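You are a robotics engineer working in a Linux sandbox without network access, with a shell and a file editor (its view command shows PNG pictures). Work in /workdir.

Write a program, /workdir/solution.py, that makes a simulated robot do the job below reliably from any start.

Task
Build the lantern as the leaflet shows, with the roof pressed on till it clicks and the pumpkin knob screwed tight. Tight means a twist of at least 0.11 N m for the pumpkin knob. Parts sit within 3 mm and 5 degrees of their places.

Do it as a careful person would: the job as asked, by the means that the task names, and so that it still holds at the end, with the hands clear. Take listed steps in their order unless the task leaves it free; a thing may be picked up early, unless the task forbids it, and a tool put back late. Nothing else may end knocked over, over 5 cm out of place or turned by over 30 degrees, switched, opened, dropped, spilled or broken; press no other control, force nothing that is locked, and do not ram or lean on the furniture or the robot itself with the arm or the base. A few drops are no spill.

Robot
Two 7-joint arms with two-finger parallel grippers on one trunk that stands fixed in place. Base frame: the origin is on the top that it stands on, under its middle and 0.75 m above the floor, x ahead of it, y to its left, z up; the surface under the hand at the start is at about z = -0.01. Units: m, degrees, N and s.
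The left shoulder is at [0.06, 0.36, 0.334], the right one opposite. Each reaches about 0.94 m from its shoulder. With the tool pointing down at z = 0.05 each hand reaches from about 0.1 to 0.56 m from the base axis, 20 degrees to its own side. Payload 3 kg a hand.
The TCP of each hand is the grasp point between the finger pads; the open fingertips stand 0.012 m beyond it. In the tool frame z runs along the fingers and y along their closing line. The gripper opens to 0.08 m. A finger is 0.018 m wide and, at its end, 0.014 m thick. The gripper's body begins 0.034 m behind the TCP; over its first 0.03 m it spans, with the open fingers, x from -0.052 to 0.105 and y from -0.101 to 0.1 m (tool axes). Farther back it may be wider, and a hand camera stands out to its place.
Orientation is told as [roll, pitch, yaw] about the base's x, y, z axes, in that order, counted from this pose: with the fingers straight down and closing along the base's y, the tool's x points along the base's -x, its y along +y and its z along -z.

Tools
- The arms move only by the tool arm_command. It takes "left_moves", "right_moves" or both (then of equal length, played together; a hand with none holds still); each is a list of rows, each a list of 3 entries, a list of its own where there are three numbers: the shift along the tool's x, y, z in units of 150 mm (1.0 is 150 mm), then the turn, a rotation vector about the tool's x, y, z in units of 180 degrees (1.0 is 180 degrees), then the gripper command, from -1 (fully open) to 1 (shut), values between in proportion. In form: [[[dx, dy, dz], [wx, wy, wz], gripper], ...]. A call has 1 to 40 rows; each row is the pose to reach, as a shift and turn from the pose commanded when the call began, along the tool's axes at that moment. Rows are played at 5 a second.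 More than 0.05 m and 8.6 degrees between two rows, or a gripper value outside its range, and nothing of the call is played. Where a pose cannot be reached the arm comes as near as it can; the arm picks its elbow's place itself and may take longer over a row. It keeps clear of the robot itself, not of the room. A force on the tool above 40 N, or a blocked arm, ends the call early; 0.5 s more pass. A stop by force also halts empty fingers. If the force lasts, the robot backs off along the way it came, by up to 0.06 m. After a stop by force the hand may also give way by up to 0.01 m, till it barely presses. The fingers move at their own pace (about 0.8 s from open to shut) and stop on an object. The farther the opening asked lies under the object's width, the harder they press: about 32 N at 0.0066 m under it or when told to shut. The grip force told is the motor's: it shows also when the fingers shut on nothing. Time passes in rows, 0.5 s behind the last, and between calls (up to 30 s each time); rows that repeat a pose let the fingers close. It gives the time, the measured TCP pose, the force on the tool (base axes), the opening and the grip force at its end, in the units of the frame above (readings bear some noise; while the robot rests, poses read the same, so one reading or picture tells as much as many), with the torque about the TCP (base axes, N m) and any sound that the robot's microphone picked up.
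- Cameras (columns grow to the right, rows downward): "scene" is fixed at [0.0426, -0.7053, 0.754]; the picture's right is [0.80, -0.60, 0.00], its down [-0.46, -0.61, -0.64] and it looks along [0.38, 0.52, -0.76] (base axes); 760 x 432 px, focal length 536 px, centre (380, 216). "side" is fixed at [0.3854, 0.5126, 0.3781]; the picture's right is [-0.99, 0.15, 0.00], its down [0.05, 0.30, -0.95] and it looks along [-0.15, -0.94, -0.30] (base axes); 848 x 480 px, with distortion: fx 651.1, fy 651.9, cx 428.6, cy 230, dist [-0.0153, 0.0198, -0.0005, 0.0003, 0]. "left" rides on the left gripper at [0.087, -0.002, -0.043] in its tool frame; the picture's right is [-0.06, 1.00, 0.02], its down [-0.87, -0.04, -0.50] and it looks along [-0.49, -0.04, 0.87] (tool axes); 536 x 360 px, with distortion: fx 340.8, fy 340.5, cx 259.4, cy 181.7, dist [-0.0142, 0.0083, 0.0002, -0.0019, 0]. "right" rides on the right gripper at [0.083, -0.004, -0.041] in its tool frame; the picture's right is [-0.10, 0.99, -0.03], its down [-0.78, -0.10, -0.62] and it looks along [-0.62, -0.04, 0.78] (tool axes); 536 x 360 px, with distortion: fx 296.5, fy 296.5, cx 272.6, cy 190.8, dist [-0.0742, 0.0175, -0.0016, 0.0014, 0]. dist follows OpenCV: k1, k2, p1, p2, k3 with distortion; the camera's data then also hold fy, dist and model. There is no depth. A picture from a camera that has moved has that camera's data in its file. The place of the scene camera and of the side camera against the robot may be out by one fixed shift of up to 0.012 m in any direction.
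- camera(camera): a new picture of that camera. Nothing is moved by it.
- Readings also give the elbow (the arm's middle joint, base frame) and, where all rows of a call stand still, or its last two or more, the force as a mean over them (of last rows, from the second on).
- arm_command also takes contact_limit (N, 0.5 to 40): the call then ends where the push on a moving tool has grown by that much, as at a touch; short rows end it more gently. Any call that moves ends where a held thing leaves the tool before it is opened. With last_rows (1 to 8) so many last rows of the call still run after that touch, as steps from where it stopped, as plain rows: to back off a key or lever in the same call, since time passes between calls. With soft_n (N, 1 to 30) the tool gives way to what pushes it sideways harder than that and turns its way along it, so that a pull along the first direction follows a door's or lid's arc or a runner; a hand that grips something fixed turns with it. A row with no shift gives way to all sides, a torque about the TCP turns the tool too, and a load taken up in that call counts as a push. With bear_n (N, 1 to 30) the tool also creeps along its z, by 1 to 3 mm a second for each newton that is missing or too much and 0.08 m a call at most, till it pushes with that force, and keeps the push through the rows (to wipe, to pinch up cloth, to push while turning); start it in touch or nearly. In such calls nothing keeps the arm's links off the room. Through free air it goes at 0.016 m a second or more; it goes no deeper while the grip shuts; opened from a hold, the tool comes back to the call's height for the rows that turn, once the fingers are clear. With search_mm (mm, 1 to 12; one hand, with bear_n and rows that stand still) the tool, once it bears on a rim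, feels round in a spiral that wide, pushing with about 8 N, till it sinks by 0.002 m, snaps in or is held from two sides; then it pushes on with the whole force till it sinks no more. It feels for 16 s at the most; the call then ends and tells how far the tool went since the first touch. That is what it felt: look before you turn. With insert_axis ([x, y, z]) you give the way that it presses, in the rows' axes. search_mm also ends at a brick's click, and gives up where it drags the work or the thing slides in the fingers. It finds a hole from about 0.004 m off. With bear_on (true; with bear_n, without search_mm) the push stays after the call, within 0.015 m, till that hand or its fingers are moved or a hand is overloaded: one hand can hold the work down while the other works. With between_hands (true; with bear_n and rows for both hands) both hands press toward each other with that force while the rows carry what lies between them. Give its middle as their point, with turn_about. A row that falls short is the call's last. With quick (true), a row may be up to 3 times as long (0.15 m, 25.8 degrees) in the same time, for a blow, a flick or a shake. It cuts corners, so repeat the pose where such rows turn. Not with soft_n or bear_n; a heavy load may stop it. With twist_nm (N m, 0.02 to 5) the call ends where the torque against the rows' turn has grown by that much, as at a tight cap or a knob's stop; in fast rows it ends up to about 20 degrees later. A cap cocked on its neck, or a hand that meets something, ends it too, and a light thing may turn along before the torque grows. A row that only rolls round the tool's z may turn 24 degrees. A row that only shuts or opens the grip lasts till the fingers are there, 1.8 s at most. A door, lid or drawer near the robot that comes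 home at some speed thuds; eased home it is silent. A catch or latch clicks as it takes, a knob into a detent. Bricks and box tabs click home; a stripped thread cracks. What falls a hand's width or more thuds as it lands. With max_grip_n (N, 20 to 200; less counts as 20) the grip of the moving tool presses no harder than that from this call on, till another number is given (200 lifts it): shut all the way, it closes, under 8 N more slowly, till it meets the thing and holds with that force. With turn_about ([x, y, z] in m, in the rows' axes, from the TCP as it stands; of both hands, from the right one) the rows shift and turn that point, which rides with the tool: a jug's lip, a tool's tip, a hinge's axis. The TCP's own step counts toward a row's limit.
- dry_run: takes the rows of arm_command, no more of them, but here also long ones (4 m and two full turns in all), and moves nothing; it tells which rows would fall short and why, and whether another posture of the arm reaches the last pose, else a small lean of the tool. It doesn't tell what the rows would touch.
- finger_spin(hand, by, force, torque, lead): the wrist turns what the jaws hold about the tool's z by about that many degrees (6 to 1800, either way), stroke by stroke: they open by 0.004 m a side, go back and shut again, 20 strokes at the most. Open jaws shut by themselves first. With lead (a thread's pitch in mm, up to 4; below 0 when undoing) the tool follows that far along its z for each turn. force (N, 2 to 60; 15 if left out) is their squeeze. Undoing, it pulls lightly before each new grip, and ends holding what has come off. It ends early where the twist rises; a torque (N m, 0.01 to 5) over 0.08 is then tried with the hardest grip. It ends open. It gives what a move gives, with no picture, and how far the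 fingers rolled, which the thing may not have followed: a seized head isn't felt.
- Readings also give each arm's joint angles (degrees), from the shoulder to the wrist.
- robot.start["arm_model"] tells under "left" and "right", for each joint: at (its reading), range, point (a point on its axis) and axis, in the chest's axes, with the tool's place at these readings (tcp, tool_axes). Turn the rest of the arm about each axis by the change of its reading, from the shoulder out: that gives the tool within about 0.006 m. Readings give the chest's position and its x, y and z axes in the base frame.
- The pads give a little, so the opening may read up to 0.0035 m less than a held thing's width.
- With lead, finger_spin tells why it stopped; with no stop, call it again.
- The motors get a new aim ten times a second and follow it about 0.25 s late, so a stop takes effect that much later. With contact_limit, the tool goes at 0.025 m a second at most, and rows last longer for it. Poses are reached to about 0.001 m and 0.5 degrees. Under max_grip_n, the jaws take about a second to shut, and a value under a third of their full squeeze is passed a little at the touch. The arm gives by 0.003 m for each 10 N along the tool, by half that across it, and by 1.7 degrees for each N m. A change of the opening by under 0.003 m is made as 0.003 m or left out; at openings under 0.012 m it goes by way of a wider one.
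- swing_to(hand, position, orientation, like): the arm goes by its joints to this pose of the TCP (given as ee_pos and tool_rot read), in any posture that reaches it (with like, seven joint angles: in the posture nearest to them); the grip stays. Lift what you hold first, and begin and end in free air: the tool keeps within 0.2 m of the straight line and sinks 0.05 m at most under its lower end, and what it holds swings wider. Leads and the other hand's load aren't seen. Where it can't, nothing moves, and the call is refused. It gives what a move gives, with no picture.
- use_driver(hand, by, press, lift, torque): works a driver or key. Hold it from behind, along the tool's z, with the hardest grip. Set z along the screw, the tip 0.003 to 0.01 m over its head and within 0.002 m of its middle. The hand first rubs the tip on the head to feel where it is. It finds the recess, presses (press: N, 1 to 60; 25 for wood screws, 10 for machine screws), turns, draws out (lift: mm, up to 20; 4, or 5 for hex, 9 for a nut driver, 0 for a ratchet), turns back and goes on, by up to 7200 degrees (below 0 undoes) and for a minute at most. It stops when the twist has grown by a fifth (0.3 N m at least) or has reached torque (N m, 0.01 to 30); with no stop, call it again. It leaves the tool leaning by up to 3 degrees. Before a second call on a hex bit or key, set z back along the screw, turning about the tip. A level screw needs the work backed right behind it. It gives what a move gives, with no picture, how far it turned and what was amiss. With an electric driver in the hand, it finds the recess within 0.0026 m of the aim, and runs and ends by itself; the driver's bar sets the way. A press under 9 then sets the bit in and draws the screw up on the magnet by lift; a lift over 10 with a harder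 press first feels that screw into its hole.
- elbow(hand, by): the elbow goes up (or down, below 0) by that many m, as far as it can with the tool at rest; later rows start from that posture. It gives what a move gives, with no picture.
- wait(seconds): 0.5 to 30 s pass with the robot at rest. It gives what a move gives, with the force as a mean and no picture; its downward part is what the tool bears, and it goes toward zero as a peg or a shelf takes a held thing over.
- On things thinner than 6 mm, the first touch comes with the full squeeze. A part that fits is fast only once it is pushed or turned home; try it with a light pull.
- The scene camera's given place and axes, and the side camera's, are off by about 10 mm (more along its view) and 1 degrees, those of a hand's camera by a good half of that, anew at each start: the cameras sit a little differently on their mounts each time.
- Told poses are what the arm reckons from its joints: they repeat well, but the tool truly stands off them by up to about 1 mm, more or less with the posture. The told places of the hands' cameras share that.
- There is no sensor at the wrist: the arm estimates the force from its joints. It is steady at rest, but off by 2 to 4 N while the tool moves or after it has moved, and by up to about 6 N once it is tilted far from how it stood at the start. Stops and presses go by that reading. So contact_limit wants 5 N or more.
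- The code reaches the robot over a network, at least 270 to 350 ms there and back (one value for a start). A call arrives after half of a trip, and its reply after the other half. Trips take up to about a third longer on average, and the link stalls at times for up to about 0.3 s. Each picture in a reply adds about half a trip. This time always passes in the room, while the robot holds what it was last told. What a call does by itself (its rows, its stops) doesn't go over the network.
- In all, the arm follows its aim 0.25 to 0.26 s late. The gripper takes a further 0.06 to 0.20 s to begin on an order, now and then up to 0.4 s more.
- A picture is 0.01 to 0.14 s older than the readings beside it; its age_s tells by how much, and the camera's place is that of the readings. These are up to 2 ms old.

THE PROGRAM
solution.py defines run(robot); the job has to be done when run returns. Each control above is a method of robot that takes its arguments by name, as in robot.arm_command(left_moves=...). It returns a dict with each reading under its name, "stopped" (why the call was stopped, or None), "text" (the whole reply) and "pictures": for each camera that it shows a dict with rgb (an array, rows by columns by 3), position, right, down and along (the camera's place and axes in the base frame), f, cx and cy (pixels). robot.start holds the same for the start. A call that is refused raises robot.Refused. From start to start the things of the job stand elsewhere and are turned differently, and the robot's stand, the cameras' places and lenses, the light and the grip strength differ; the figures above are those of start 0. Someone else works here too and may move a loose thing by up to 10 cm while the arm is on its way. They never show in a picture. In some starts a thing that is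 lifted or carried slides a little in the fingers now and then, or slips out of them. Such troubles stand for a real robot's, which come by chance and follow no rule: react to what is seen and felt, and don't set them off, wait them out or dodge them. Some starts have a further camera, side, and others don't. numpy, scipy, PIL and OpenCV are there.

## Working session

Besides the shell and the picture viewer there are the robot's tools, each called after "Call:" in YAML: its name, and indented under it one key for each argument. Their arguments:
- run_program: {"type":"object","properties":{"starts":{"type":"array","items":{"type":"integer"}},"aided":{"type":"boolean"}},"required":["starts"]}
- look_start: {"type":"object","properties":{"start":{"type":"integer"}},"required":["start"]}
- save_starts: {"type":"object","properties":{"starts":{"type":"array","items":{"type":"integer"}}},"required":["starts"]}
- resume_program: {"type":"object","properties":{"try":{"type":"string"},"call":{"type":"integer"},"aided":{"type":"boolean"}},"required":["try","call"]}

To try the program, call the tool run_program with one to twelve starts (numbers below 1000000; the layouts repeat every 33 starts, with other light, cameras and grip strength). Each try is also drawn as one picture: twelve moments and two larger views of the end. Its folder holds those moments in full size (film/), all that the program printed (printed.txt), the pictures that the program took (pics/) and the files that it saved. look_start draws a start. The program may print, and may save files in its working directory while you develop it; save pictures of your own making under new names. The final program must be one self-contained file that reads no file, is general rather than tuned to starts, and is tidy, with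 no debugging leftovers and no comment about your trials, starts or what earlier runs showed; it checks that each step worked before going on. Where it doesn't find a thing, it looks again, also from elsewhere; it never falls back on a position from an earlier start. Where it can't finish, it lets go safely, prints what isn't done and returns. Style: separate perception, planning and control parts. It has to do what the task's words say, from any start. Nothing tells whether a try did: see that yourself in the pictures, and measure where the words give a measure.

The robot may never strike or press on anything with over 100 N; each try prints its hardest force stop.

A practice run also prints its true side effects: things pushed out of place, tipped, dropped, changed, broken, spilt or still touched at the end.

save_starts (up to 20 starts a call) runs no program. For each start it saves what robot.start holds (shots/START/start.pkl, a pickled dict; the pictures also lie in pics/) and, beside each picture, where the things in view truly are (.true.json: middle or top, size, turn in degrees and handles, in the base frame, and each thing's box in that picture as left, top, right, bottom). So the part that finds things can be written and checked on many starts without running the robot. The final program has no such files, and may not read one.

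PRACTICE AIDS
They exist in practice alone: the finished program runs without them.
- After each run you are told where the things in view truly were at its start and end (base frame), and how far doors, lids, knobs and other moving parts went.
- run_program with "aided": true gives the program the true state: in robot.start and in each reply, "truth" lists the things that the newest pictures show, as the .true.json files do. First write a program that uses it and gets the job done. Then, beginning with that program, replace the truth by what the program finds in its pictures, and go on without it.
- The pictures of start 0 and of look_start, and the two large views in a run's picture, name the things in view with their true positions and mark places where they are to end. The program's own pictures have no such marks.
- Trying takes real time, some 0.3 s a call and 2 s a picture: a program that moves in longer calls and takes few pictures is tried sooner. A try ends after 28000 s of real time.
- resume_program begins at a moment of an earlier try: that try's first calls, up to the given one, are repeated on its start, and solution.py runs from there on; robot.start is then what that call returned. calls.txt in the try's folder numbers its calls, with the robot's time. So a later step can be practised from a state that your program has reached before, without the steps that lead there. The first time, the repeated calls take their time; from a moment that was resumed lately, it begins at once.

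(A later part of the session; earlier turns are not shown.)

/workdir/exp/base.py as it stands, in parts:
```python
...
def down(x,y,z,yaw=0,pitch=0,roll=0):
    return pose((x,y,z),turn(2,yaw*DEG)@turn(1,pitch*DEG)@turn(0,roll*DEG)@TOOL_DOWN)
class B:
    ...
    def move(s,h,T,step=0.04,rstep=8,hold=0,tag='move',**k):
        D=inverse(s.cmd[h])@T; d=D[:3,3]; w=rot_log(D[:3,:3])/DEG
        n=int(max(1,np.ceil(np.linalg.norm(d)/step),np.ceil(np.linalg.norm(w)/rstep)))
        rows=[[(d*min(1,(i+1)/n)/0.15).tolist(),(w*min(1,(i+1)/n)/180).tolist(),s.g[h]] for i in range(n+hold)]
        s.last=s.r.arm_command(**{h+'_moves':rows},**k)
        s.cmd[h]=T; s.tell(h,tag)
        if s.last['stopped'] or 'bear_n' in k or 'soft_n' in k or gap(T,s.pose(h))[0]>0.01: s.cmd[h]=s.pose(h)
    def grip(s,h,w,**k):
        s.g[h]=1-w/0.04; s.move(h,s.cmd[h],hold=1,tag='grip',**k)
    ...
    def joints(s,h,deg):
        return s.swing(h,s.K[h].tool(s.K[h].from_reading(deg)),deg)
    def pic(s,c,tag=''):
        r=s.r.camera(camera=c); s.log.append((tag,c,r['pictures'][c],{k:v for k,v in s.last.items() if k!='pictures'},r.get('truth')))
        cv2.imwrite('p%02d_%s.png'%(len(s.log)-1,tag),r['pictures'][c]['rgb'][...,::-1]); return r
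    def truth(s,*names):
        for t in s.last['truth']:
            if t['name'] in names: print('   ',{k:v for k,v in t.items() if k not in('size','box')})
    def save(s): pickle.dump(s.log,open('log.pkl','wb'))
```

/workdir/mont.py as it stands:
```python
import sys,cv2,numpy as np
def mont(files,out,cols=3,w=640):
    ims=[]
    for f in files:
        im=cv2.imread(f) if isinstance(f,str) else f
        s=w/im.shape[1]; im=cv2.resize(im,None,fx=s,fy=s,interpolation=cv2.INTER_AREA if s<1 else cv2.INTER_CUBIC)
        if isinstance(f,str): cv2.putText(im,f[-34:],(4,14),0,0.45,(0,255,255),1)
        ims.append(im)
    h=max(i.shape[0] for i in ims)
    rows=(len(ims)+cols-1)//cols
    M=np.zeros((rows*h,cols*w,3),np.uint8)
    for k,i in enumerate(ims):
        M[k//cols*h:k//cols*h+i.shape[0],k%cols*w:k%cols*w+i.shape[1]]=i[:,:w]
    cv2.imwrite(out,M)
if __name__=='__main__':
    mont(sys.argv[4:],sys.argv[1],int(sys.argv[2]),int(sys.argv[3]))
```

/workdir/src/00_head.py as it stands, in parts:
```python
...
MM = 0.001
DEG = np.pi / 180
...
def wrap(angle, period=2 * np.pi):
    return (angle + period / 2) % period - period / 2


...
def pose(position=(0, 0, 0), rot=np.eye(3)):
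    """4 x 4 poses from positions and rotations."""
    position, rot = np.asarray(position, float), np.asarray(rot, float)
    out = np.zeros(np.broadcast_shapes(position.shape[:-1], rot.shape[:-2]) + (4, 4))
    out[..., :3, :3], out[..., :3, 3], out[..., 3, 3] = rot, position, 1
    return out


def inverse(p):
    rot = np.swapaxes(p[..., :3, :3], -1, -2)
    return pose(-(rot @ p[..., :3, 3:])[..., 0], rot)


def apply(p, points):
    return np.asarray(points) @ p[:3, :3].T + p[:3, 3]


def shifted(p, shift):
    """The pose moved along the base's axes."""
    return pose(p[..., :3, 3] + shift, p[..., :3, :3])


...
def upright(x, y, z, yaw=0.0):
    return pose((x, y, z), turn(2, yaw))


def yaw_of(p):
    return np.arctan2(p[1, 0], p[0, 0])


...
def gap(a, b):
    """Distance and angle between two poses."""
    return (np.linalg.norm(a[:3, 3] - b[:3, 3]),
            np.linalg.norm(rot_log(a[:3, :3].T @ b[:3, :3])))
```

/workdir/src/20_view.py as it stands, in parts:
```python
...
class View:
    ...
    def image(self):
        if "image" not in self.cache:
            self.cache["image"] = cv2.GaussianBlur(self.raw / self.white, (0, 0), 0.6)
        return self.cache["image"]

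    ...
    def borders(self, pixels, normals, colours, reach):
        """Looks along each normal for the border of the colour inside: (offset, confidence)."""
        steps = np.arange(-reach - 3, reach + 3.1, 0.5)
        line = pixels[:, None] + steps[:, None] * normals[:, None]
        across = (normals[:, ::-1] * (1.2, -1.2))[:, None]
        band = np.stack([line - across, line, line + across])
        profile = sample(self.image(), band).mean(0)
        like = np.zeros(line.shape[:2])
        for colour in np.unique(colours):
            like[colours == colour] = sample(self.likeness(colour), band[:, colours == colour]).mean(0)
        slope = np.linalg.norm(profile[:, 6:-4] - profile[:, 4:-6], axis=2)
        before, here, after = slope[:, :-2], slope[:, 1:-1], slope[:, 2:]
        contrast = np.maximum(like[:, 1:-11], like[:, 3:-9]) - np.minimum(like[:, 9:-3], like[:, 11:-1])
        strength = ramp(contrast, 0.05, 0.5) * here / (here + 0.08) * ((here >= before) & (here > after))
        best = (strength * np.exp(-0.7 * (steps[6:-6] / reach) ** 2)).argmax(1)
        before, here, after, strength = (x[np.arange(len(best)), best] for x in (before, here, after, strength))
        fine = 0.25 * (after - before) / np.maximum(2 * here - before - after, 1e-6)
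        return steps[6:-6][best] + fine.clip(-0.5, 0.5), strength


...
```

View /workdir/v/m1.jpg

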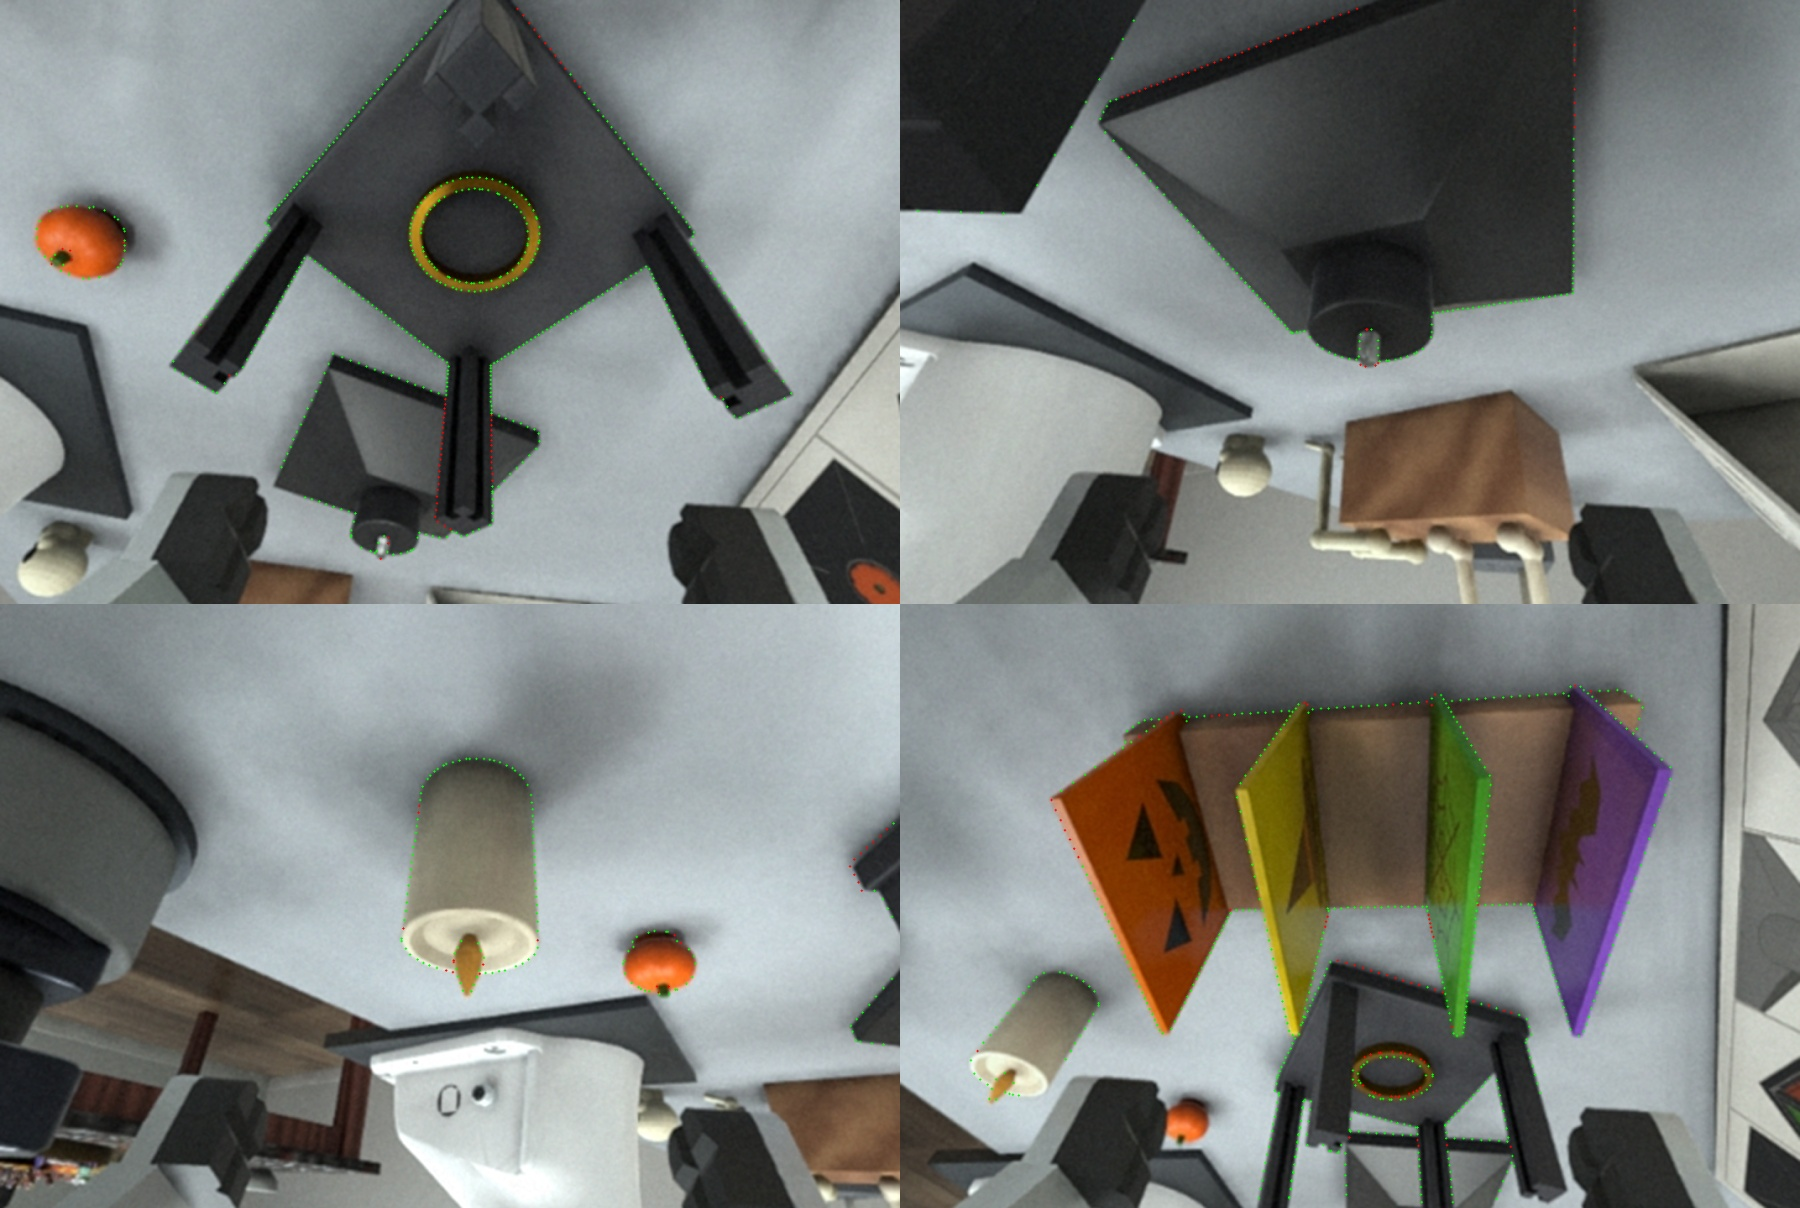

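```bash
cd /workdir; cat > t5.py <<'E'
import pickle
for f in ('00_head',): exec(open(f'src/{f}.py').read())
from mont import mont
Cs,P,V=pickle.load(open('v/fit.pkl','rb')); F=P['lantern frame']
g=np.arange(38,58,0.05)*MM; X,Y=np.meshgrid(g,g); out=[]
for k in range(4):
    acc=[];
    for C,(raw,K) in list(zip(Cs,V))[1:13]:
        pts=apply(inverse(C)@F@upright(0,0,0,k*np.pi/2),np.stack([X,Y,0*X+0.0907],-1))
        uv=(pts[...,:2]/pts[...,2:]*np.diag(K)[:2]+K[:2,2]).astype(np.float32)
        if uv.min()<0 or uv[...,0].max()>535 or uv[...,1].max()>260 or pts[...,2].mean()>.13: continue
        im=cv2.remap(raw.mean(2).astype(np.float32),uv,None,cv2.INTER_CUBIC); acc.append(np.clip(im/im[200:280,200:280].mean(),0,2))
    out.append(np.median(acc,0)); print(len(acc))
A=np.mean(out,0); A=(A+A.T)/2; out.append(A)
ims=[]
for a in out:
    im=cv2.cvtColor((a*127).astype(np.uint8),cv2.COLOR_GRAY2BGR)
    for m in range(40,58,5):
        for n in range(38,58): im[(m-38)*20,(n-38)*20:(n-38)*20+3]=(0,0,255); im[(n-38)*20:(n-38)*20+3,(m-38)*20]=(0,0,255)
    ims.append(im)
mont(ims,'v/m1.jpg',5,380)
pr=A[:,85:115].mean(1); d=np.gradient(ndimage.gaussian_filter1d(pr,2))
print(g[100+d[100:240].argmin()],g[200+d[200:300].argmax()],g[d[:150].argmin()],g[300+d[300:].argmax()]); print(np.c_[g*1000,pr][::10].round(2).tolist())
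E
python3 t5.py; sed -i 's|cv2.GaussianBlur(self.raw / self.white, (0, 0), 0.6)|cv2.GaussianBlur(self.raw / self.white, (0, 0), 0.6)|' src/20_view.py; cp src/20_view.py /tmp/v.bak; sed -i 's|profile = sample(self.image(), band).mean(0)|profile = sample(cv2.GaussianBlur((self.raw / self.white)**2.2, (0, 0), 0.6), band).mean(0)|' src/20_view.py; cp v/m1.jpg v/m2.jpg; OMP_NUM_THREADS=1 python3 dims.py runs/005_start2 2; cp /tmp/v.bak src/20_view.py
```

```text
4
8
6
4
0.04619999999999953 0.049849999999999325 0.03939999999999992 0.05454999999999906
[[38.0, 1.6], [38.5, 1.44], [39.0, 1.3], [39.5, 1.13], [40.0, 0.98], [40.5, 1.02], [41.0, 1.14], [41.5, 1.07], [42.0, 0.95], [42.5, 0.96], [43.0, 0.96], [43.5, 0.97], [44.0, 0.97], [44.5, 0.97], [45.0, 0.96], [45.5, 0.96], [46.0, 0.75], [46.5, 0.38], [47.0, 0.25], [47.5, 0.24], [48.0, 0.23], [48.5, 0.23], [49.0, 0.26], [49.5, 0.36], [50.0, 0.72], [50.5, 0.97], [51.0, 0.99], [51.5, 0.99], [52.0, 1.0], [52.5, 0.99], [53.0, 0.99], [53.5, 0.99], [54.0, 0.98], [54.5, 1.18], [55.0, 1.5], [55.5, 1.65], [56.0, 1.64], [56.5, 1.64], [57.0, 1.64], [57.5, 1.64]]
mount [-0.58 -3.71  1.35] [-0.53 -0.1  -0.47] jit [0.1  0.11 0.1 ] [0.019 0.017 0.015]
lantern frame [ 328.2 -143.3   39.1] -6.2 -29.55 0.0 [0.328, -0.143, 0.039] [57.75 11.79 54.94 44.65 41.02 90.43 23.4  19.85 19.63] supp 0.86 rms 0.21
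lantern roof [ 331.7 -310.6   22.7] -8.1 -100.17 0.0 [0.332, -0.311, 0.024] [60.97 10.16 20.19 33.73 17.8  52.74  2.42 61.48] supp 0.89 rms 0.19
battery candle [143.3 -74.7  28. ] -6.9 46.0 0.0 [0.143, -0.075, 0.028] [18.88 54.87  4.6  59.75 69.86] supp 0.89 rms 0.36
pumpkin knob [ 175.7 -197.1    6.5] -7.8 163.0 0.0 [0.176, -0.197, 0.007] [16.01 13.68 12.41  9.77  2.84 28.75] supp 0.85 rms 0.35
pane holder [341.   17.7   1.3] -7.7 -96.01 0.0 [0.341, 0.018, 0.002] [ 79.75 175.68  17.85] supp 0.91 rms 0.30
orange pane [270.3  25.2  37.8] -0.1 83.94 3.3 [0.27, 0.025, 0.037] [88.61  3.03 75.74] supp 0.86 rms 0.24
green pane [366.1  15.1  38.1] 0.6 84.01 3.3 [0.366, 0.015, 0.037] [88.68  2.84 75.03] supp 0.86 rms 0.26
purple pane [407.5  10.7  37.9] 0.2 -96.04 3.1 [0.407, 0.01, 0.037] [88.58  2.75 75.36] supp 0.88 rms 0.27
yellow pane [316.   20.3  38.1] 0.6 -96.06 3.3 [0.316, 0.02, 0.037] [88.69  2.84 75.04] supp 0.95 rms 0.24
```

View /workdir/v/m2.jpg

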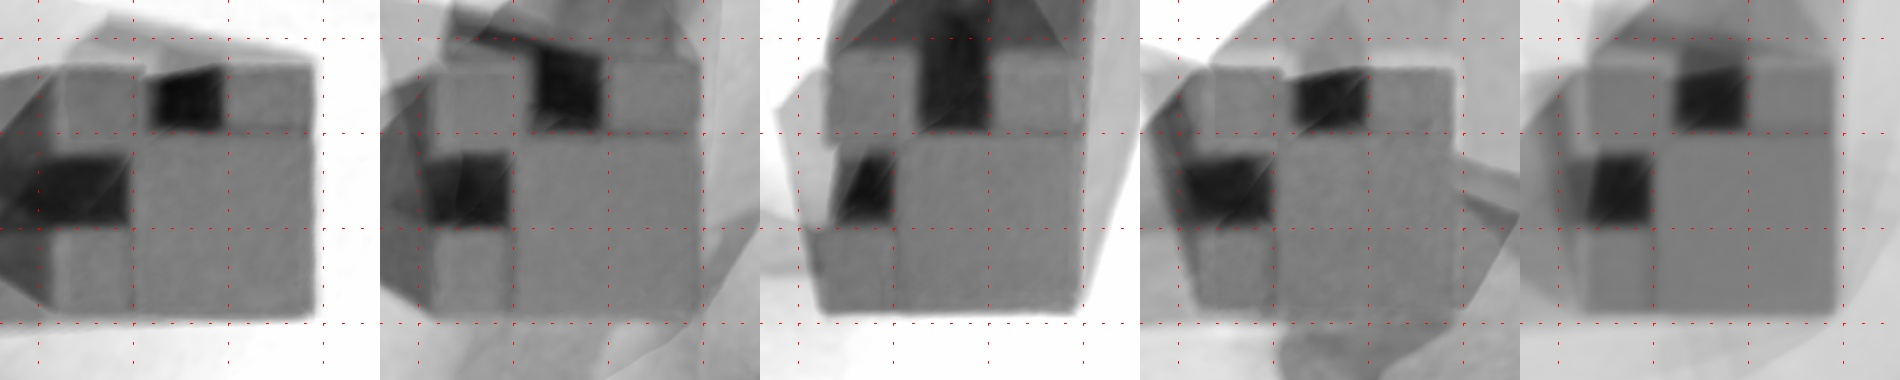

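```bash
cd /workdir; python3 - <<'E' > exp/fit2.py
import pickle
Cs,P,V=pickle.load(open('v/fit.pkl','rb'))
print('P={k:np.array(v) for k,v in',{k:v.round(6).tolist() for k,v in P.items()},'.items()}')
print('''Z=-0.0074
def fine(b,h,T,n=3):
    b.move(h,T,hold=3)
    for i in range(n):
        E=b.pose(h); d,a=gap(E,T)
        if np.linalg.norm((E-T)[:2,3])<0.00015 and a<0.15*DEG: break
        b.move(h,b.cmd[h]@inverse(E)@T,hold=3,tag=' fine')
def rel(b,h,d,**k): b.move(h,shifted(b.cmd[h],np.array(d)*MM),**k)
''')
E
cat > exp/e2.py <<'E'
def run(robot):
    b=B(robot); h='left'
    b.joints('right',[-20,-20,0,90,0,110,0])
    F=P['lantern frame']; fx,fy=F[:2,3]; fyaw=yaw_of(F)/DEG
    x,y=P['battery candle'][:2,3]
    b.move(h,down(.33,-.1,.25,-60))
    b.move(h,down(x,y,Z+.11,-120)); b.grip(h,.06); fine(b,h,down(x,y,Z+.047,-120)); b.grip(h,0,max_grip_n=30); b.pic(h,'candle')
    rel(b,h,[0,0,110]); b.pic(h,'candle'); b.move(h,down(fx,fy,Z+.157,fyaw-90),hold=2); b.pic(h,'candle'); fine(b,h,down(fx,fy,Z+.047+.023,fyaw-90)); b.pic(h,'candle')
    rel(b,h,[0,0,-6],step=.002,hold=2); rel(b,h,[0,0,-6],step=.002,hold=2); b.grip(h,.05); rel(b,h,[0,0,100]); b.pic(h,'candle'); b.truth('battery candle','lantern frame')
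    for name,side,off in [('yellow',3,(0,0)),('purple',2,(0,0.9)),('green',1,(1.0,0)),('orange',0,(0,2))]:
        Q=P[name+' pane']; x,y,z=apply(Q,[0,0,.003]); yaw=wrap(yaw_of(Q)/DEG+90,180)-90
        b.g[h]=1-.018/.04
        b.move(h,down(x,y,Z+.15,yaw)); fine(b,h,down(x,y,Z+.070,yaw)); b.grip(h,0,max_grip_n=40); b.pic(h,name)
        rel(b,h,[0,0,20],step=.005); rel(b,h,[0,0,80],hold=2); b.pic(h,name)
        a=fyaw+90*side; x,y=fx+.048*np.cos(a*DEG),fy+.048*np.sin(a*DEG); yaw=wrap(a+90+90,180)-90
        b.move(h,down(x,y,Z+.17,yaw)); T=down(x,y,Z+.092+.064+.003,yaw); fine(b,h,T@pose((off[0]*MM,off[1]*MM,0))); b.pic(h,name)
        for i in range(4): rel(b,h,[0,0,-1.5],hold=2,tag='probe')
        b.truth(name+' pane')
        if any(off): rel(b,h,[0,0,6]); fine(b,h,T); b.pic(h,name); rel(b,h,[0,0,-6],step=.002,hold=2)
        rel(b,h,[0,0,-40],step=.005,hold=2,contact_limit=10); rel(b,h,[0,0,-38],step=.005,hold=2,contact_limit=10)
        b.grip(h,.016); rel(b,h,[0,0,80],hold=2); b.pic(h,name); b.truth(name+' pane','lantern frame')
    Q=P['lantern roof']; x,y=Q[:2,3]; yaw=yaw_of(Q)/DEG
    b.g[h]=-.5; b.move(h,down(x,y,Z+.16,yaw)); fine(b,h,down(x,y,Z+.047,yaw)); b.grip(h,0,max_grip_n=60); b.pic(h,'roof')
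    rel(b,h,[0,0,130],hold=2); b.pic(h,'roof'); b.move(h,down(fx,fy,Z+.177,fyaw-90),hold=2); b.pic(h,'roof')
    b.save()
E
cat src/00_head.py src/30_arm.py exp/base.py exp/fit2.py exp/e2.py > solution.py; cat >> solution.py <<'E'
_run=run
def run(robot):
    try: _run(robot)
    finally: print(' '*4000)
E
tail -4 solution.py > exp/quiet.py
```

```text
(no output)
```

Call:
run_program:
  starts: [2]
  aided: true

```text
start 2: the program ran to its end; ended at 243 s after 156 calls; force stops 0; side effects: lantern roof is still touched; picture: runs/006_start2/film.png
truly, at the start (base frame, m): lantern frame middle [0.328, -0.143, 0.039], turned -30.0 degrees; battery candle middle [0.143, -0.075, 0.028], turned 46.0 degrees; orange pane middle [0.27, 0.025, 0.037], turned 84.0 degrees; green pane middle [0.366, 0.015, 0.037], turned 84.0 degrees; purple pane middle [0.407, 0.01, 0.037], turned -96.0 degrees; yellow pane middle [0.316, 0.02, 0.037], turned -96.0 degrees; lantern roof middle [0.332, -0.311, 0.024], turned -100.0 degrees; pumpkin knob middle [0.176, -0.197, 0.007], turned 163.0 degrees; lantern leaflet middle [0.593, -0.085, 0.125], turned -77.0 degrees; skeleton arm middle [0.316, -0.529, 0.088], turned -84.0 degrees; skeleton leaflet middle [0.527, -0.667, 0.125], turned -79.0 degrees; thumb knob middle [0.417, 0.125, 0.012], turned 98.0 degrees; limb holder middle [0.272, -0.537, 0.028], turned -84.0 degrees; pane holder middle [0.341, 0.018, 0.002], turned -96.0 degrees; sweet dish middle [0.435, 0.253, 0.007], turned 97.0 degrees; green spider leg middle [0.337, 0.211, 0.025], turned -84.0 degrees
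truly, at the end (base frame, m): lantern frame middle [0.328, -0.144, 0.039], turned -30.0 degrees; battery candle middle [0.328, -0.144, 0.042], turned 47.0 degrees; orange pane middle [0.369, -0.168, 0.045], turned 61.0 degrees; green pane middle [0.352, -0.102, 0.045], turned 150.0 degrees; purple pane middle [0.286, -0.12, 0.045], turned -119.0 degrees; yellow pane middle [0.305, -0.185, 0.045], turned -30.0 degrees; lantern roof middle [0.328, -0.143, 0.153], turned -119.0 degrees; pumpkin knob middle [0.176, -0.197, 0.007], turned 163.0 degrees; pane holder middle [0.341, 0.017, 0.002], turned -96.0 degrees; lantern leaflet middle [0.593, -0.085, 0.125], turned -77.0 degrees; thumb knob middle [0.417, 0.125, 0.012], turned 98.0 degrees; green spider leg middle [0.295, 0.207, 0.025], turned -84.0 degrees; green spider leg middle [0.253, 0.203, 0.025], turned -84.0 degrees; green spider leg middle [0.337, 0.211, 0.025], turned -84.0 degrees; green spider leg middle [0.211, 0.198, 0.025], turned -84.0 degrees; skeleton arm middle [0.316, -0.529, 0.088], turned -84.0 degrees
```

```bash
cd /workdir; sed -E 's/\[(-?[0-9.]+, ){6}-?[0-9.]+\]//; s/ left//; s/  +/ /g' runs/006_start2/printed.txt | cut -c1-220 | sed -n '3,78p'; grep -A1 probe runs/006_start2/printed.txt | sed -E 's/\[(-?[0-9.]+, ){6}-?[0-9.]+\]//; s/ left//; s/  +/ /g' | tail -11 | cut -c1-200;  python3 mont.py v/m1.jpg 4 480 runs/006_start2/p{01,03,06,07,11,12,13,21,23,24,25,26}_*.png
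```

```text
move 7.3 [ 0.1429 -0.0744 0.1024] err [-0.4 0.3 -0.2] [ 0.07 -0.27 -0. ] F [0.0, -0.6, 1.2] [0.09, -0.13, 0.07] g 0.0801 0.1 
grip 8.9 [ 0.1431 -0.0743 0.1024] err [-0.2 0.4 -0.2] [ 0.04 -0.14 0.1 ] F [-0.1, -0.6, 1.2] [0.09, -0.16, 0.08] g 0.06 0.0 
move 10.8 [ 0.1429 -0.0739 0.0394] err [-0.4 0.8 -0.2] [ 0.04 -0.14 0.1 ] F [0.7, -0.1, 2.6] [0.0, 0.01, 0.09] g 0.06 0.0 
 fine 12.4 [ 0.1438 -0.0749 0.0394] err [ 0.1 0.5 -0.4] [ 0.07 -0.27 0.2 ] F [0.2, 0.6, 1.9] [-0.09, 0.06, -0.02] g 0.06 0.1 
 fine 14.0 [ 0.1434 -0.0749 0.04 ] err [ 0.2 0.3 -0. ] [ 0.27 0.07 -0.2 ] F [0.5, -0.3, 0.6] [0.01, -0.03, -0.05] g 0.06 0.1 
 fine 15.7 [ 0.1433 -0.0747 0.04 ] err [0.2 0.3 0.4] [-0.17 0.1 -0. ] F [0.4, -0.4, 0.3] [0.0, -0.09, -0.05] g 0.06 0.1 
grip 17.8 [ 0.1433 -0.0747 0.0399] err [0.2 0.3 0.3] [-0.17 0.1 -0. ] F [0.5, -0.4, 0.6] [0.01, -0.08, -0.05] g 0.0378 28.9 
move 19.7 [ 0.1432 -0.0745 0.1496] err [ 0.1 0.5 -0. ] [-0.09 0.05 -0. ] F [-0.4, -0.4, -1.1] [0.0, -0.23, -0.18] g 0.0378 28.4 
move 22.5 [ 0.3284 -0.1428 0.1495] err [ 0.2 0.5 -0.1] [-0.04 0.14 0.05] F [-0.6, -0.9, -0.5] [0.06, 0.01, 0.01] g 0.0378 28.3 
move 25.1 [ 0.328 -0.1431 0.0623] err [-0.2 0.2 -0.3] [-0.04 0.14 0.05] F [-0.3, -0.4, 0.7] [-0.02, -0.03, 0.06] g 0.0378 29.2 
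 fine 26.9 [ 0.3281 -0.1431 0.0632] err [-0.3 0.4 0.3] [-0.08 0.27 0.1 ] F [-0.7, -0.1, 0.4] [-0.06, -0.04, -0.08] g 0.0378 28.6 
 fine 28.5 [ 0.3282 -0.1433 0.0618] err [-0.3 0.3 -0.5] [-0.27 -0.08 0.14] F [0.4, -0.2, 0.2] [0.01, 0.04, -0.02] g 0.0378 28.1 
 fine 30.2 [ 0.3283 -0.1437 0.0634] err [-0.2 -0.1 0.3] [ 0.17 -0.1 0.19] F [0.6, -0.3, -0.6] [-0.06, 0.03, -0.16] g 0.0378 29.2 
move 32.7 [ 0.3281 -0.1438 0.0568] err [-0.4 -0.2 -0.3] [ 0.17 -0.1 0.19] F [0.5, 0.1, 1.3] [0.08, 0.06, 0.1] g 0.0378 28.5 
move 34.5 [ 0.3287 -0.1444 0.0539] err [ 0.2 -0.8 2.8] [-0. -0. 0.09] F [-0.9, 2.7, 8.6] [-0.11, 0.05, 0.14] g 0.0378 28.8 
grip 36.4 [ 0.3286 -0.1443 0.0539] err [ 0.1 -0.7 2.8] [ 0.17 -0.1 0.19] F [-0.1, 0.0, 1.5] [0.02, 0.0, 0.16] g 0.0498 0.1 
move 37.8 [ 0.3278 -0.1434 0.1519] err [-0.7 0.2 0.8] [ 0.17 -0.1 0.19] F [0.1, -1.2, -1.3] [0.1, 0.03, -0.28] g 0.0498 0.0 
 {'name': 'lantern frame', 'centre': [0.328, -0.143, 0.039], 'yaw': -30.0, 'tilt': 0, 'foot_top_z': [-0.007, 0.085]}
 {'name': 'battery candle', 'centre': [0.328, -0.144, 0.042], 'yaw': 47.0, 'tilt': 0, 'foot_top_z': [0.007, 0.078]}
move 40.1 [0.3183 0.021 0.143 ] err [0.3 0.9 0.4] [-0.11 -0.09 0.06] F [0.3, -2.8, -0.2] [0.45, -0.08, 0.08] g 0.0177 0.1 
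move 42.0 [0.3177 0.02 0.0631] err [-0.3 -0.1 0.5] [-0.01 -0.1 -0.14] F [0.6, -0.8, 1.3] [0.25, 0.03, 0.11] g 0.0177 0.1 
 fine 43.6 [0.3177 0.0201 0.062 ] err [-0.6 -0.2 -0.1] [ 0.08 -0.21 -0.28] F [0.1, -1.1, 1.8] [0.28, -0.08, 0.12] g 0.0177 0.0 
 fine 45.3 [0.3187 0.0198 0.063 ] err [ 0.2 -0.5 0.3] [ 0.07 -0.31 0.09] F [-0.2, -1.0, 0.9] [0.14, -0.1, 0.07] g 0.0177 0.0 
 fine 47.0 [0.3177 0.0205 0.0626] err [-0.1 -0.2 0.3] [ 0.21 0.08 -0.05] F [0.1, -0.9, -0.3] [0.25, -0.07, 0.12] g 0.0177 0.0 
grip 48.5 [0.3177 0.0205 0.0625] err [-0.1 -0.2 0.2] [ 0.21 0.08 -0.05] F [-0.1, -1.0, -0.3] [0.23, -0.09, 0.11] g 0.003 35.8 
move 50.6 [0.3174 0.021 0.0825] err [-0.4 0.3 0.2] [ 0.21 0.08 -0.05] F [-0.4, -0.4, -1.6] [-0.02, -0.12, -0.12] g 0.003 36.1 
move 52.2 [0.3175 0.0212 0.162 ] err [-0.3 0.5 -0.3] [0.01 0.1 0.05] F [-0.5, -0.1, -0.4] [0.07, -0.12, -0.19] g 0.003 36.1 
move 55.5 [ 0.3044 -0.1849 0.1617] err [-0.1 0.1 -0.9] [0.14 0.04 0.05] F [-0.2, 0.7, -0.3] [-0.22, 0.11, 0.04] g 0.003 36.4 
move 57.1 [ 0.3046 -0.1847 0.1516] err [0.1 0.3 0. ] [-0.04 0.14 0.05] F [-0.6, -0.8, 0.6] [-0.02, 0.11, -0.07] g 0.003 36.3 
 fine 58.7 [ 0.3046 -0.1847 0.1516] err [0.1 0.7 0. ] [-0.08 0.27 0.1 ] F [-0.5, -0.8, 0.6] [-0.02, 0.11, -0.06] g 0.003 36.0 
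 fine 60.5 [ 0.3044 -0.1859 0.1516] err [ 0. -0.2 0. ] [-0.14 -0.04 0.25] F [-0.6, -0.6, -0.2] [-0.08, 0.1, -0.1] g 0.003 36.5 
 fine 62.1 [ 0.3049 -0.1847 0.1515] err [ 0.4 0.2 -0.1] [-0.17 0.1 -0.21] F [-0.6, -1.6, -0.2] [0.03, 0.12, -0.14] g 0.003 35.9 
probe 64.0 [ 0.3047 -0.1844 0.1503] err [0.2 0.5 0.2] [-0.17 0.1 -0.21] F [-0.5, -1.5, 0.5] [-0.01, 0.14, -0.08] g 0.003 36.0 
probe 65.5 [ 0.3045 -0.1849 0.1487] err [-0. -0. 0.1] [-0.17 0.1 -0.21] F [-0.7, -0.8, 1.0] [-0.12, 0.12, -0.01] g 0.003 35.8 
probe 66.9 [ 0.3047 -0.1849 0.1473] err [ 0.2 -0. 0.2] [-0.17 0.1 -0.21] F [-0.1, -0.8, 0.5] [-0.09, 0.1, 0.01] g 0.003 35.7 
probe 68.3 [ 0.3049 -0.1849 0.1458] err [ 0.4 -0. 0.2] [-0.17 0.1 -0.21] F [-0.1, -0.5, 1.0] [-0.04, 0.12, 0.07] g 0.003 35.9 
 {'name': 'yellow pane', 'centre': [0.305, -0.185, 0.121], 'yaw': -30.0, 'tilt': 0, 'foot_top_z': [0.082, 0.159]}
move 71.3 [ 0.3045 -0.1849 0.1057] err [-0. -0. 0.1] [-0.17 0.1 -0.11] F [-0.7, 0.5, 0.0] [-0.07, -0.14, 0.25] g 0.003 35.7 
move 74.2 [ 0.3048 -0.1853 0.0703] err [ 0.3 -0.4 2.7] [-0.17 0.1 -0.21] F [0.5, -1.3, 4.6] [0.11, 0.32, 0.25] g 0.003 35.7 
grip 76.1 [ 0.3048 -0.1853 0.0703] err [ 0.3 -0.4 2.7] [-0.17 0.1 -0.21] F [0.8, -0.6, 0.8] [0.03, 0.18, 0.21] g 0.0159 0.1 
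move 77.8 [ 0.3042 -0.1846 0.1479] err [-0.3 0.3 0.3] [-0.17 0.1 -0.11] F [0.3, -0.6, -0.3] [0.01, 0.06, 0.01] g 0.0159 0.1 
 {'name': 'lantern frame', 'centre': [0.328, -0.143, 0.039], 'yaw': -30.0, 'tilt': 0, 'foot_top_z': [-0.007, 0.085]}
 {'name': 'yellow pane', 'centre': [0.305, -0.185, 0.045], 'yaw': -30.0, 'tilt': 0, 'foot_top_z': [0.007, 0.084]}
move 80.9 [0.4094 0.0111 0.1432] err [0.1 0.6 0.6] [-0.21 -0.08 -0.16] F [-0.5, -2.6, -0.8] [0.24, -0.13, 0.01] g 0.0189 0.1 
move 82.7 [0.4093 0.0108 0.0623] err [-0. 0.3 -0.3] [-0.11 -0.09 0.04] F [0.7, -1.2, 0.5] [0.2, 0.07, 0.11] g 0.0189 0.0 
 fine 84.4 [0.4094 0.0108 0.0624] err [ 0.1 0.6 -0.5] [-0.22 -0.18 0.08] F [0.6, -1.3, 0.5] [0.2, 0.05, 0.12] g 0.0189 0.0 
 fine 86.1 [0.4088 0.0099 0.0634] err [-0.5 0. 0.3] [-0.33 -0.27 0.12] F [0.0, -0.6, -0.4] [0.16, 0.05, 0.05] g 0.0189 0.0 
 fine 87.8 [0.4093 0.0107 0.0625] err [-0.5 0.2 0.2] [-0.29 0.13 0.16] F [-0.9, -1.0, 0.6] [0.22, -0.12, 0.09] g 0.0189 0.0 
grip 89.3 [0.4093 0.0106 0.0624] err [-0.5 0.1 0.1] [ 0.2 -0.02 0.16] F [-0.6, -0.6, 0.7] [0.18, -0.14, 0.08] g 0.003 35.4 
move 91.6 [0.41 0.0107 0.0826] err [0.2 0.2 0.3] [ 0.2 -0.02 0.16] F [0.5, -0.7, -1.2] [0.01, 0.04, -0.25] g 0.003 36.0 
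move 93.4 [0.4099 0.0109 0.1627] err [0.1 0.4 0.4] [ 0.2 -0.02 0.16] F [0.9, -1.7, -0.2] [0.13, 0.11, -0.16] g 0.003 35.9 
move 95.8 [ 0.2865 -0.1201 0.1623] err [ 0.1 -0.5 -0.3] [-0.09 0.05 0.05] F [1.5, -0.3, -0.8] [-0.01, 0.23, -0.06] g 0.003 36.7 
move 97.5 [ 0.2868 -0.1198 0.1514] err [-0.4 0.3 -0.2] [-0.17 0.1 0.15] F [-0.4, -0.3, 0.6] [-0.18, 0.01, 0.17] g 0.003 36.3 
 fine 99.1 [ 0.2879 -0.1202 0.1513] err [ 0.2 0.1 -0.5] [ 0.14 0.04 -0.2 ] F [0.0, 0.0, 0.4] [-0.15, 0.15, 0.07] g 0.003 35.8 
 fine 100.8 [ 0.2869 -0.1198 0.1522] err [-0.1 0.4 0.1] [-0.04 0.13 -0.05] F [1.1, -0.5, 0.0] [0.03, 0.24, -0.01] g 0.003 35.7 
 fine 102.4 [ 0.2874 -0.1206 0.1515] err [ 0.1 -0.2 0. ] [-0.21 0.23 0.09] F [0.5, -0.5, 0.6] [-0.09, 0.14, -0.01] g 0.003 35.7 
probe 104.3 [ 0.2876 -0.1208 0.15 ] err [ 0.3 -0.4 0. ] [-0.21 0.23 0.09] F [-0.1, -0.2, 0.8] [-0.07, 0.11, 0.12] g 0.003 36.1 
probe 105.8 [ 0.2875 -0.1206 0.149 ] err [ 0.2 -0.2 0.5] [-0.21 0.23 0.09] F [0.1, 0.0, 0.8] [-0.05, 0.06, 0.14] g 0.003 36.2 
probe 107.2 [ 0.2877 -0.1208 0.1477] err [ 0.4 -0.4 0.7] [-0.3 0.28 0.09] F [0.3, -0.2, 1.6] [-0.04, 0.03, 0.16] g 0.003 35.8 
probe 108.7 [ 0.288 -0.121 0.1476] err [ 0.7 -0.6 2.1] [-0.39 0.33 0.09] F [0.4, 1.3, 5.8] [-0.09, 0.1, 0.14] g 0.003 36.2 
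 {'name': 'purple pane', 'centre': [0.287, -0.121, 0.123], 'yaw': -119.0, 'tilt': 1, 'foot_top_z': [0.083, 0.162]}
move 109.7 [ 0.2867 -0.1203 0.1513] err [-0.6 0.1 -0.2] [-0.21 0.23 0.09] F [-0.5, 0.2, -1.2] [-0.01, -0.02, -0.02] g 0.003 36.2 
move 111.3 [ 0.2863 -0.1196 0.1514] err [-0.1 0. -0.2] [-0.17 0.1 0.15] F [-0.5, -0.4, -0.5] [0.01, 0.04, 0.12] g 0.003 35.6 
 fine 112.9 [ 0.2864 -0.1195 0.1517] err [-0.2 0.1 -0.1] [ 0.14 0.04 -0.2 ] F [-0.3, 0.1, -0.7] [-0.08, 0.13, 0.14] g 0.003 36.1 
 fine 114.5 [ 0.2865 -0.1194 0.1517] err [-0.1 0.3 -0. ] [-0.04 0.13 -0.05] F [-0.3, -0.3, -0.6] [-0.05, 0.05, 0.14] g 0.003 36.0 
 fine 116.1 [ 0.2864 -0.1194 0.1517] err [-0.2 0.5 0.1] [-0.21 0.23 0.09] F [-0.3, -0.3, -0.6] [-0.05, 0.04, 0.14] g 0.003 35.9 
move 118.6 [ 0.2865 -0.1201 0.1455] err [-0.1 -0.2 -0.1] [-0.21 0.23 0.09] F [-0.1, -0.3, 1.0] [-0.08, -0.02, 0.23] g 0.003 35.9 
move 119.8 [ 0.2869 -0.1199 0.1441] err [ 0.3 0. 38.5] [-0.21 0.23 0.09] F [1.0, 0.2, -1.0] [-0.12, 0.11, -0.06] g 0.003 36.4 {'stopped': "stopped in row 2 (left hand): the force on the tool changed by as much as was ask
move 122.7 [ 0.2864 -0.1194 0.1064] err [-0.5 0.5 0.3] [0. 0. 0.] F [0.2, -1.2, 0.8] [-0.06, -0.19, 0.13] g 0.003 35.5 
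grip 124.1 [ 0.2864 -0.1193 0.1064] err [-0.5 0.6 0.3] [0. 0. 0.] F [0.2, -1.4, 1.2] [-0.06, -0.17, 0.12] g 0.0159 0.0 
move 125.8 [ 0.2861 -0.1199 0.1865] err [-0.8 0. 0.4] [ 0.35 -0.2 0. ] F [0.4, -2.0, -1.8] [0.1, -0.03, -0.2] g 0.0159 0.1 
 {'name': 'lantern frame', 'centre': [0.328, -0.144, 0.039], 'yaw': -30.0, 'tilt': 0, 'foot_top_z': [-0.007, 0.085]}
 {'name': 'purple pane', 'centre': [0.286, -0.12, 0.045], 'yaw': -119.0, 'tilt': 0, 'foot_top_z': [0.007, 0.084]}
move 128.1 [0.3641 0.0152 0.1433] err [-0. -0.1 0.7] [ 0.2 -0.02 -0.01] F [0.2, -1.3, 0.0] [0.14, -0.11, 0.16] g 0.0189 0.2 
move 130.0 [0.3642 0.0152 0.0634] err [ 0.1 -0.1 0.8] [ 0.39 -0.14 -0.21] F [0.3, -0.1, -0.6] [-0.02, 0.1, 0.07] g 0.0189 0.2 
 fine 131.6 [0.3641 0.0159 0.0628] err [0.1 0.5 1. ] [ 0.29 -0.13 -0.41] F [0.0, 0.3, -0.7] [0.0, 0.02, 0.06] g 0.0189 0.1 
probe 152.1 [ 0.3507 -0.1011 0.1499] err [-0.5 -0.6 0.6] [ 0.4 -0.11 0.09] F [-0.2, -1.7, 1.3] [0.15, 0.03, -0.02] g 0.003 35.6 
probe 153.6 [ 0.3507 -0.1013 0.1485] err [-0.5 -0.8 0.7] [ 0.4 -0.11 0.09] F [-0.1, -1.4, 1.3] [0.16, -0.04, -0.04] g 0.003 36.4 
probe 155.0 [ 0.3508 -0.1012 0.1466] err [-0.4 -0.7 0.3] [ 0.4 -0.11 0.09] F [-0.5, -1.6, 1.2] [0.16, -0.1, 0.03] g 0.003 35.8 
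probe 156.4 [ 0.3509 -0.1013 0.1461] err [-0.3 -0.8 1.3] [ 0.35 -0.2 0.09] F [0.5, -2.2, 2.5] [0.08, -0.11, 0.07] g 0.003 36.1 
 {'name': 'green pane', 'centre': [0.35, -0.101, 0.121], 'yaw': 151.0, 'tilt': 1, 'foot_top_z': [0.082, 0.16]}
--
probe 202.5 [ 0.3722 -0.1684 0.1508] err [-0.3 -0.6 0.7] [ 0.35 -0.2 0.19] F [-0.6, -0.9, -0.4] [0.0, 0.04, 0.16] g 0.003 35.8 
probe 204.0 [ 0.3723 -0.168 0.1492] err [-0.2 -0.2 0.6] [ 0.35 -0.2 0.19] F [-0.4, -0.3, 0.1] [-0.05, 0.1, 0.21] g 0.003 35.9 
probe 205.4 [ 0.3725 -0.1681 0.1487] err [ 0. -0.3 1.6] [ 0.26 -0.15 0.19] F [-0.2, 0.3, 3.2] [-0.12, 0.15, 0.18] g 0.003 36.2 
probe 206.9 [ 0.3725 -0.1681 0.1484] err [ 0. -0.3 2.8] [-0.19 -0.12 -0.3 ] F [0.0, 1.6, 7.0] [-0.16, 0.17, 0.12] g 0.003 36.8 
 {'name': 'orange pane', 'centre': [0.372, -0.169, 0.123], 'yaw': 60.0, 'tilt': 0, 'foot_top_z': [0.085, 0.162]}
```

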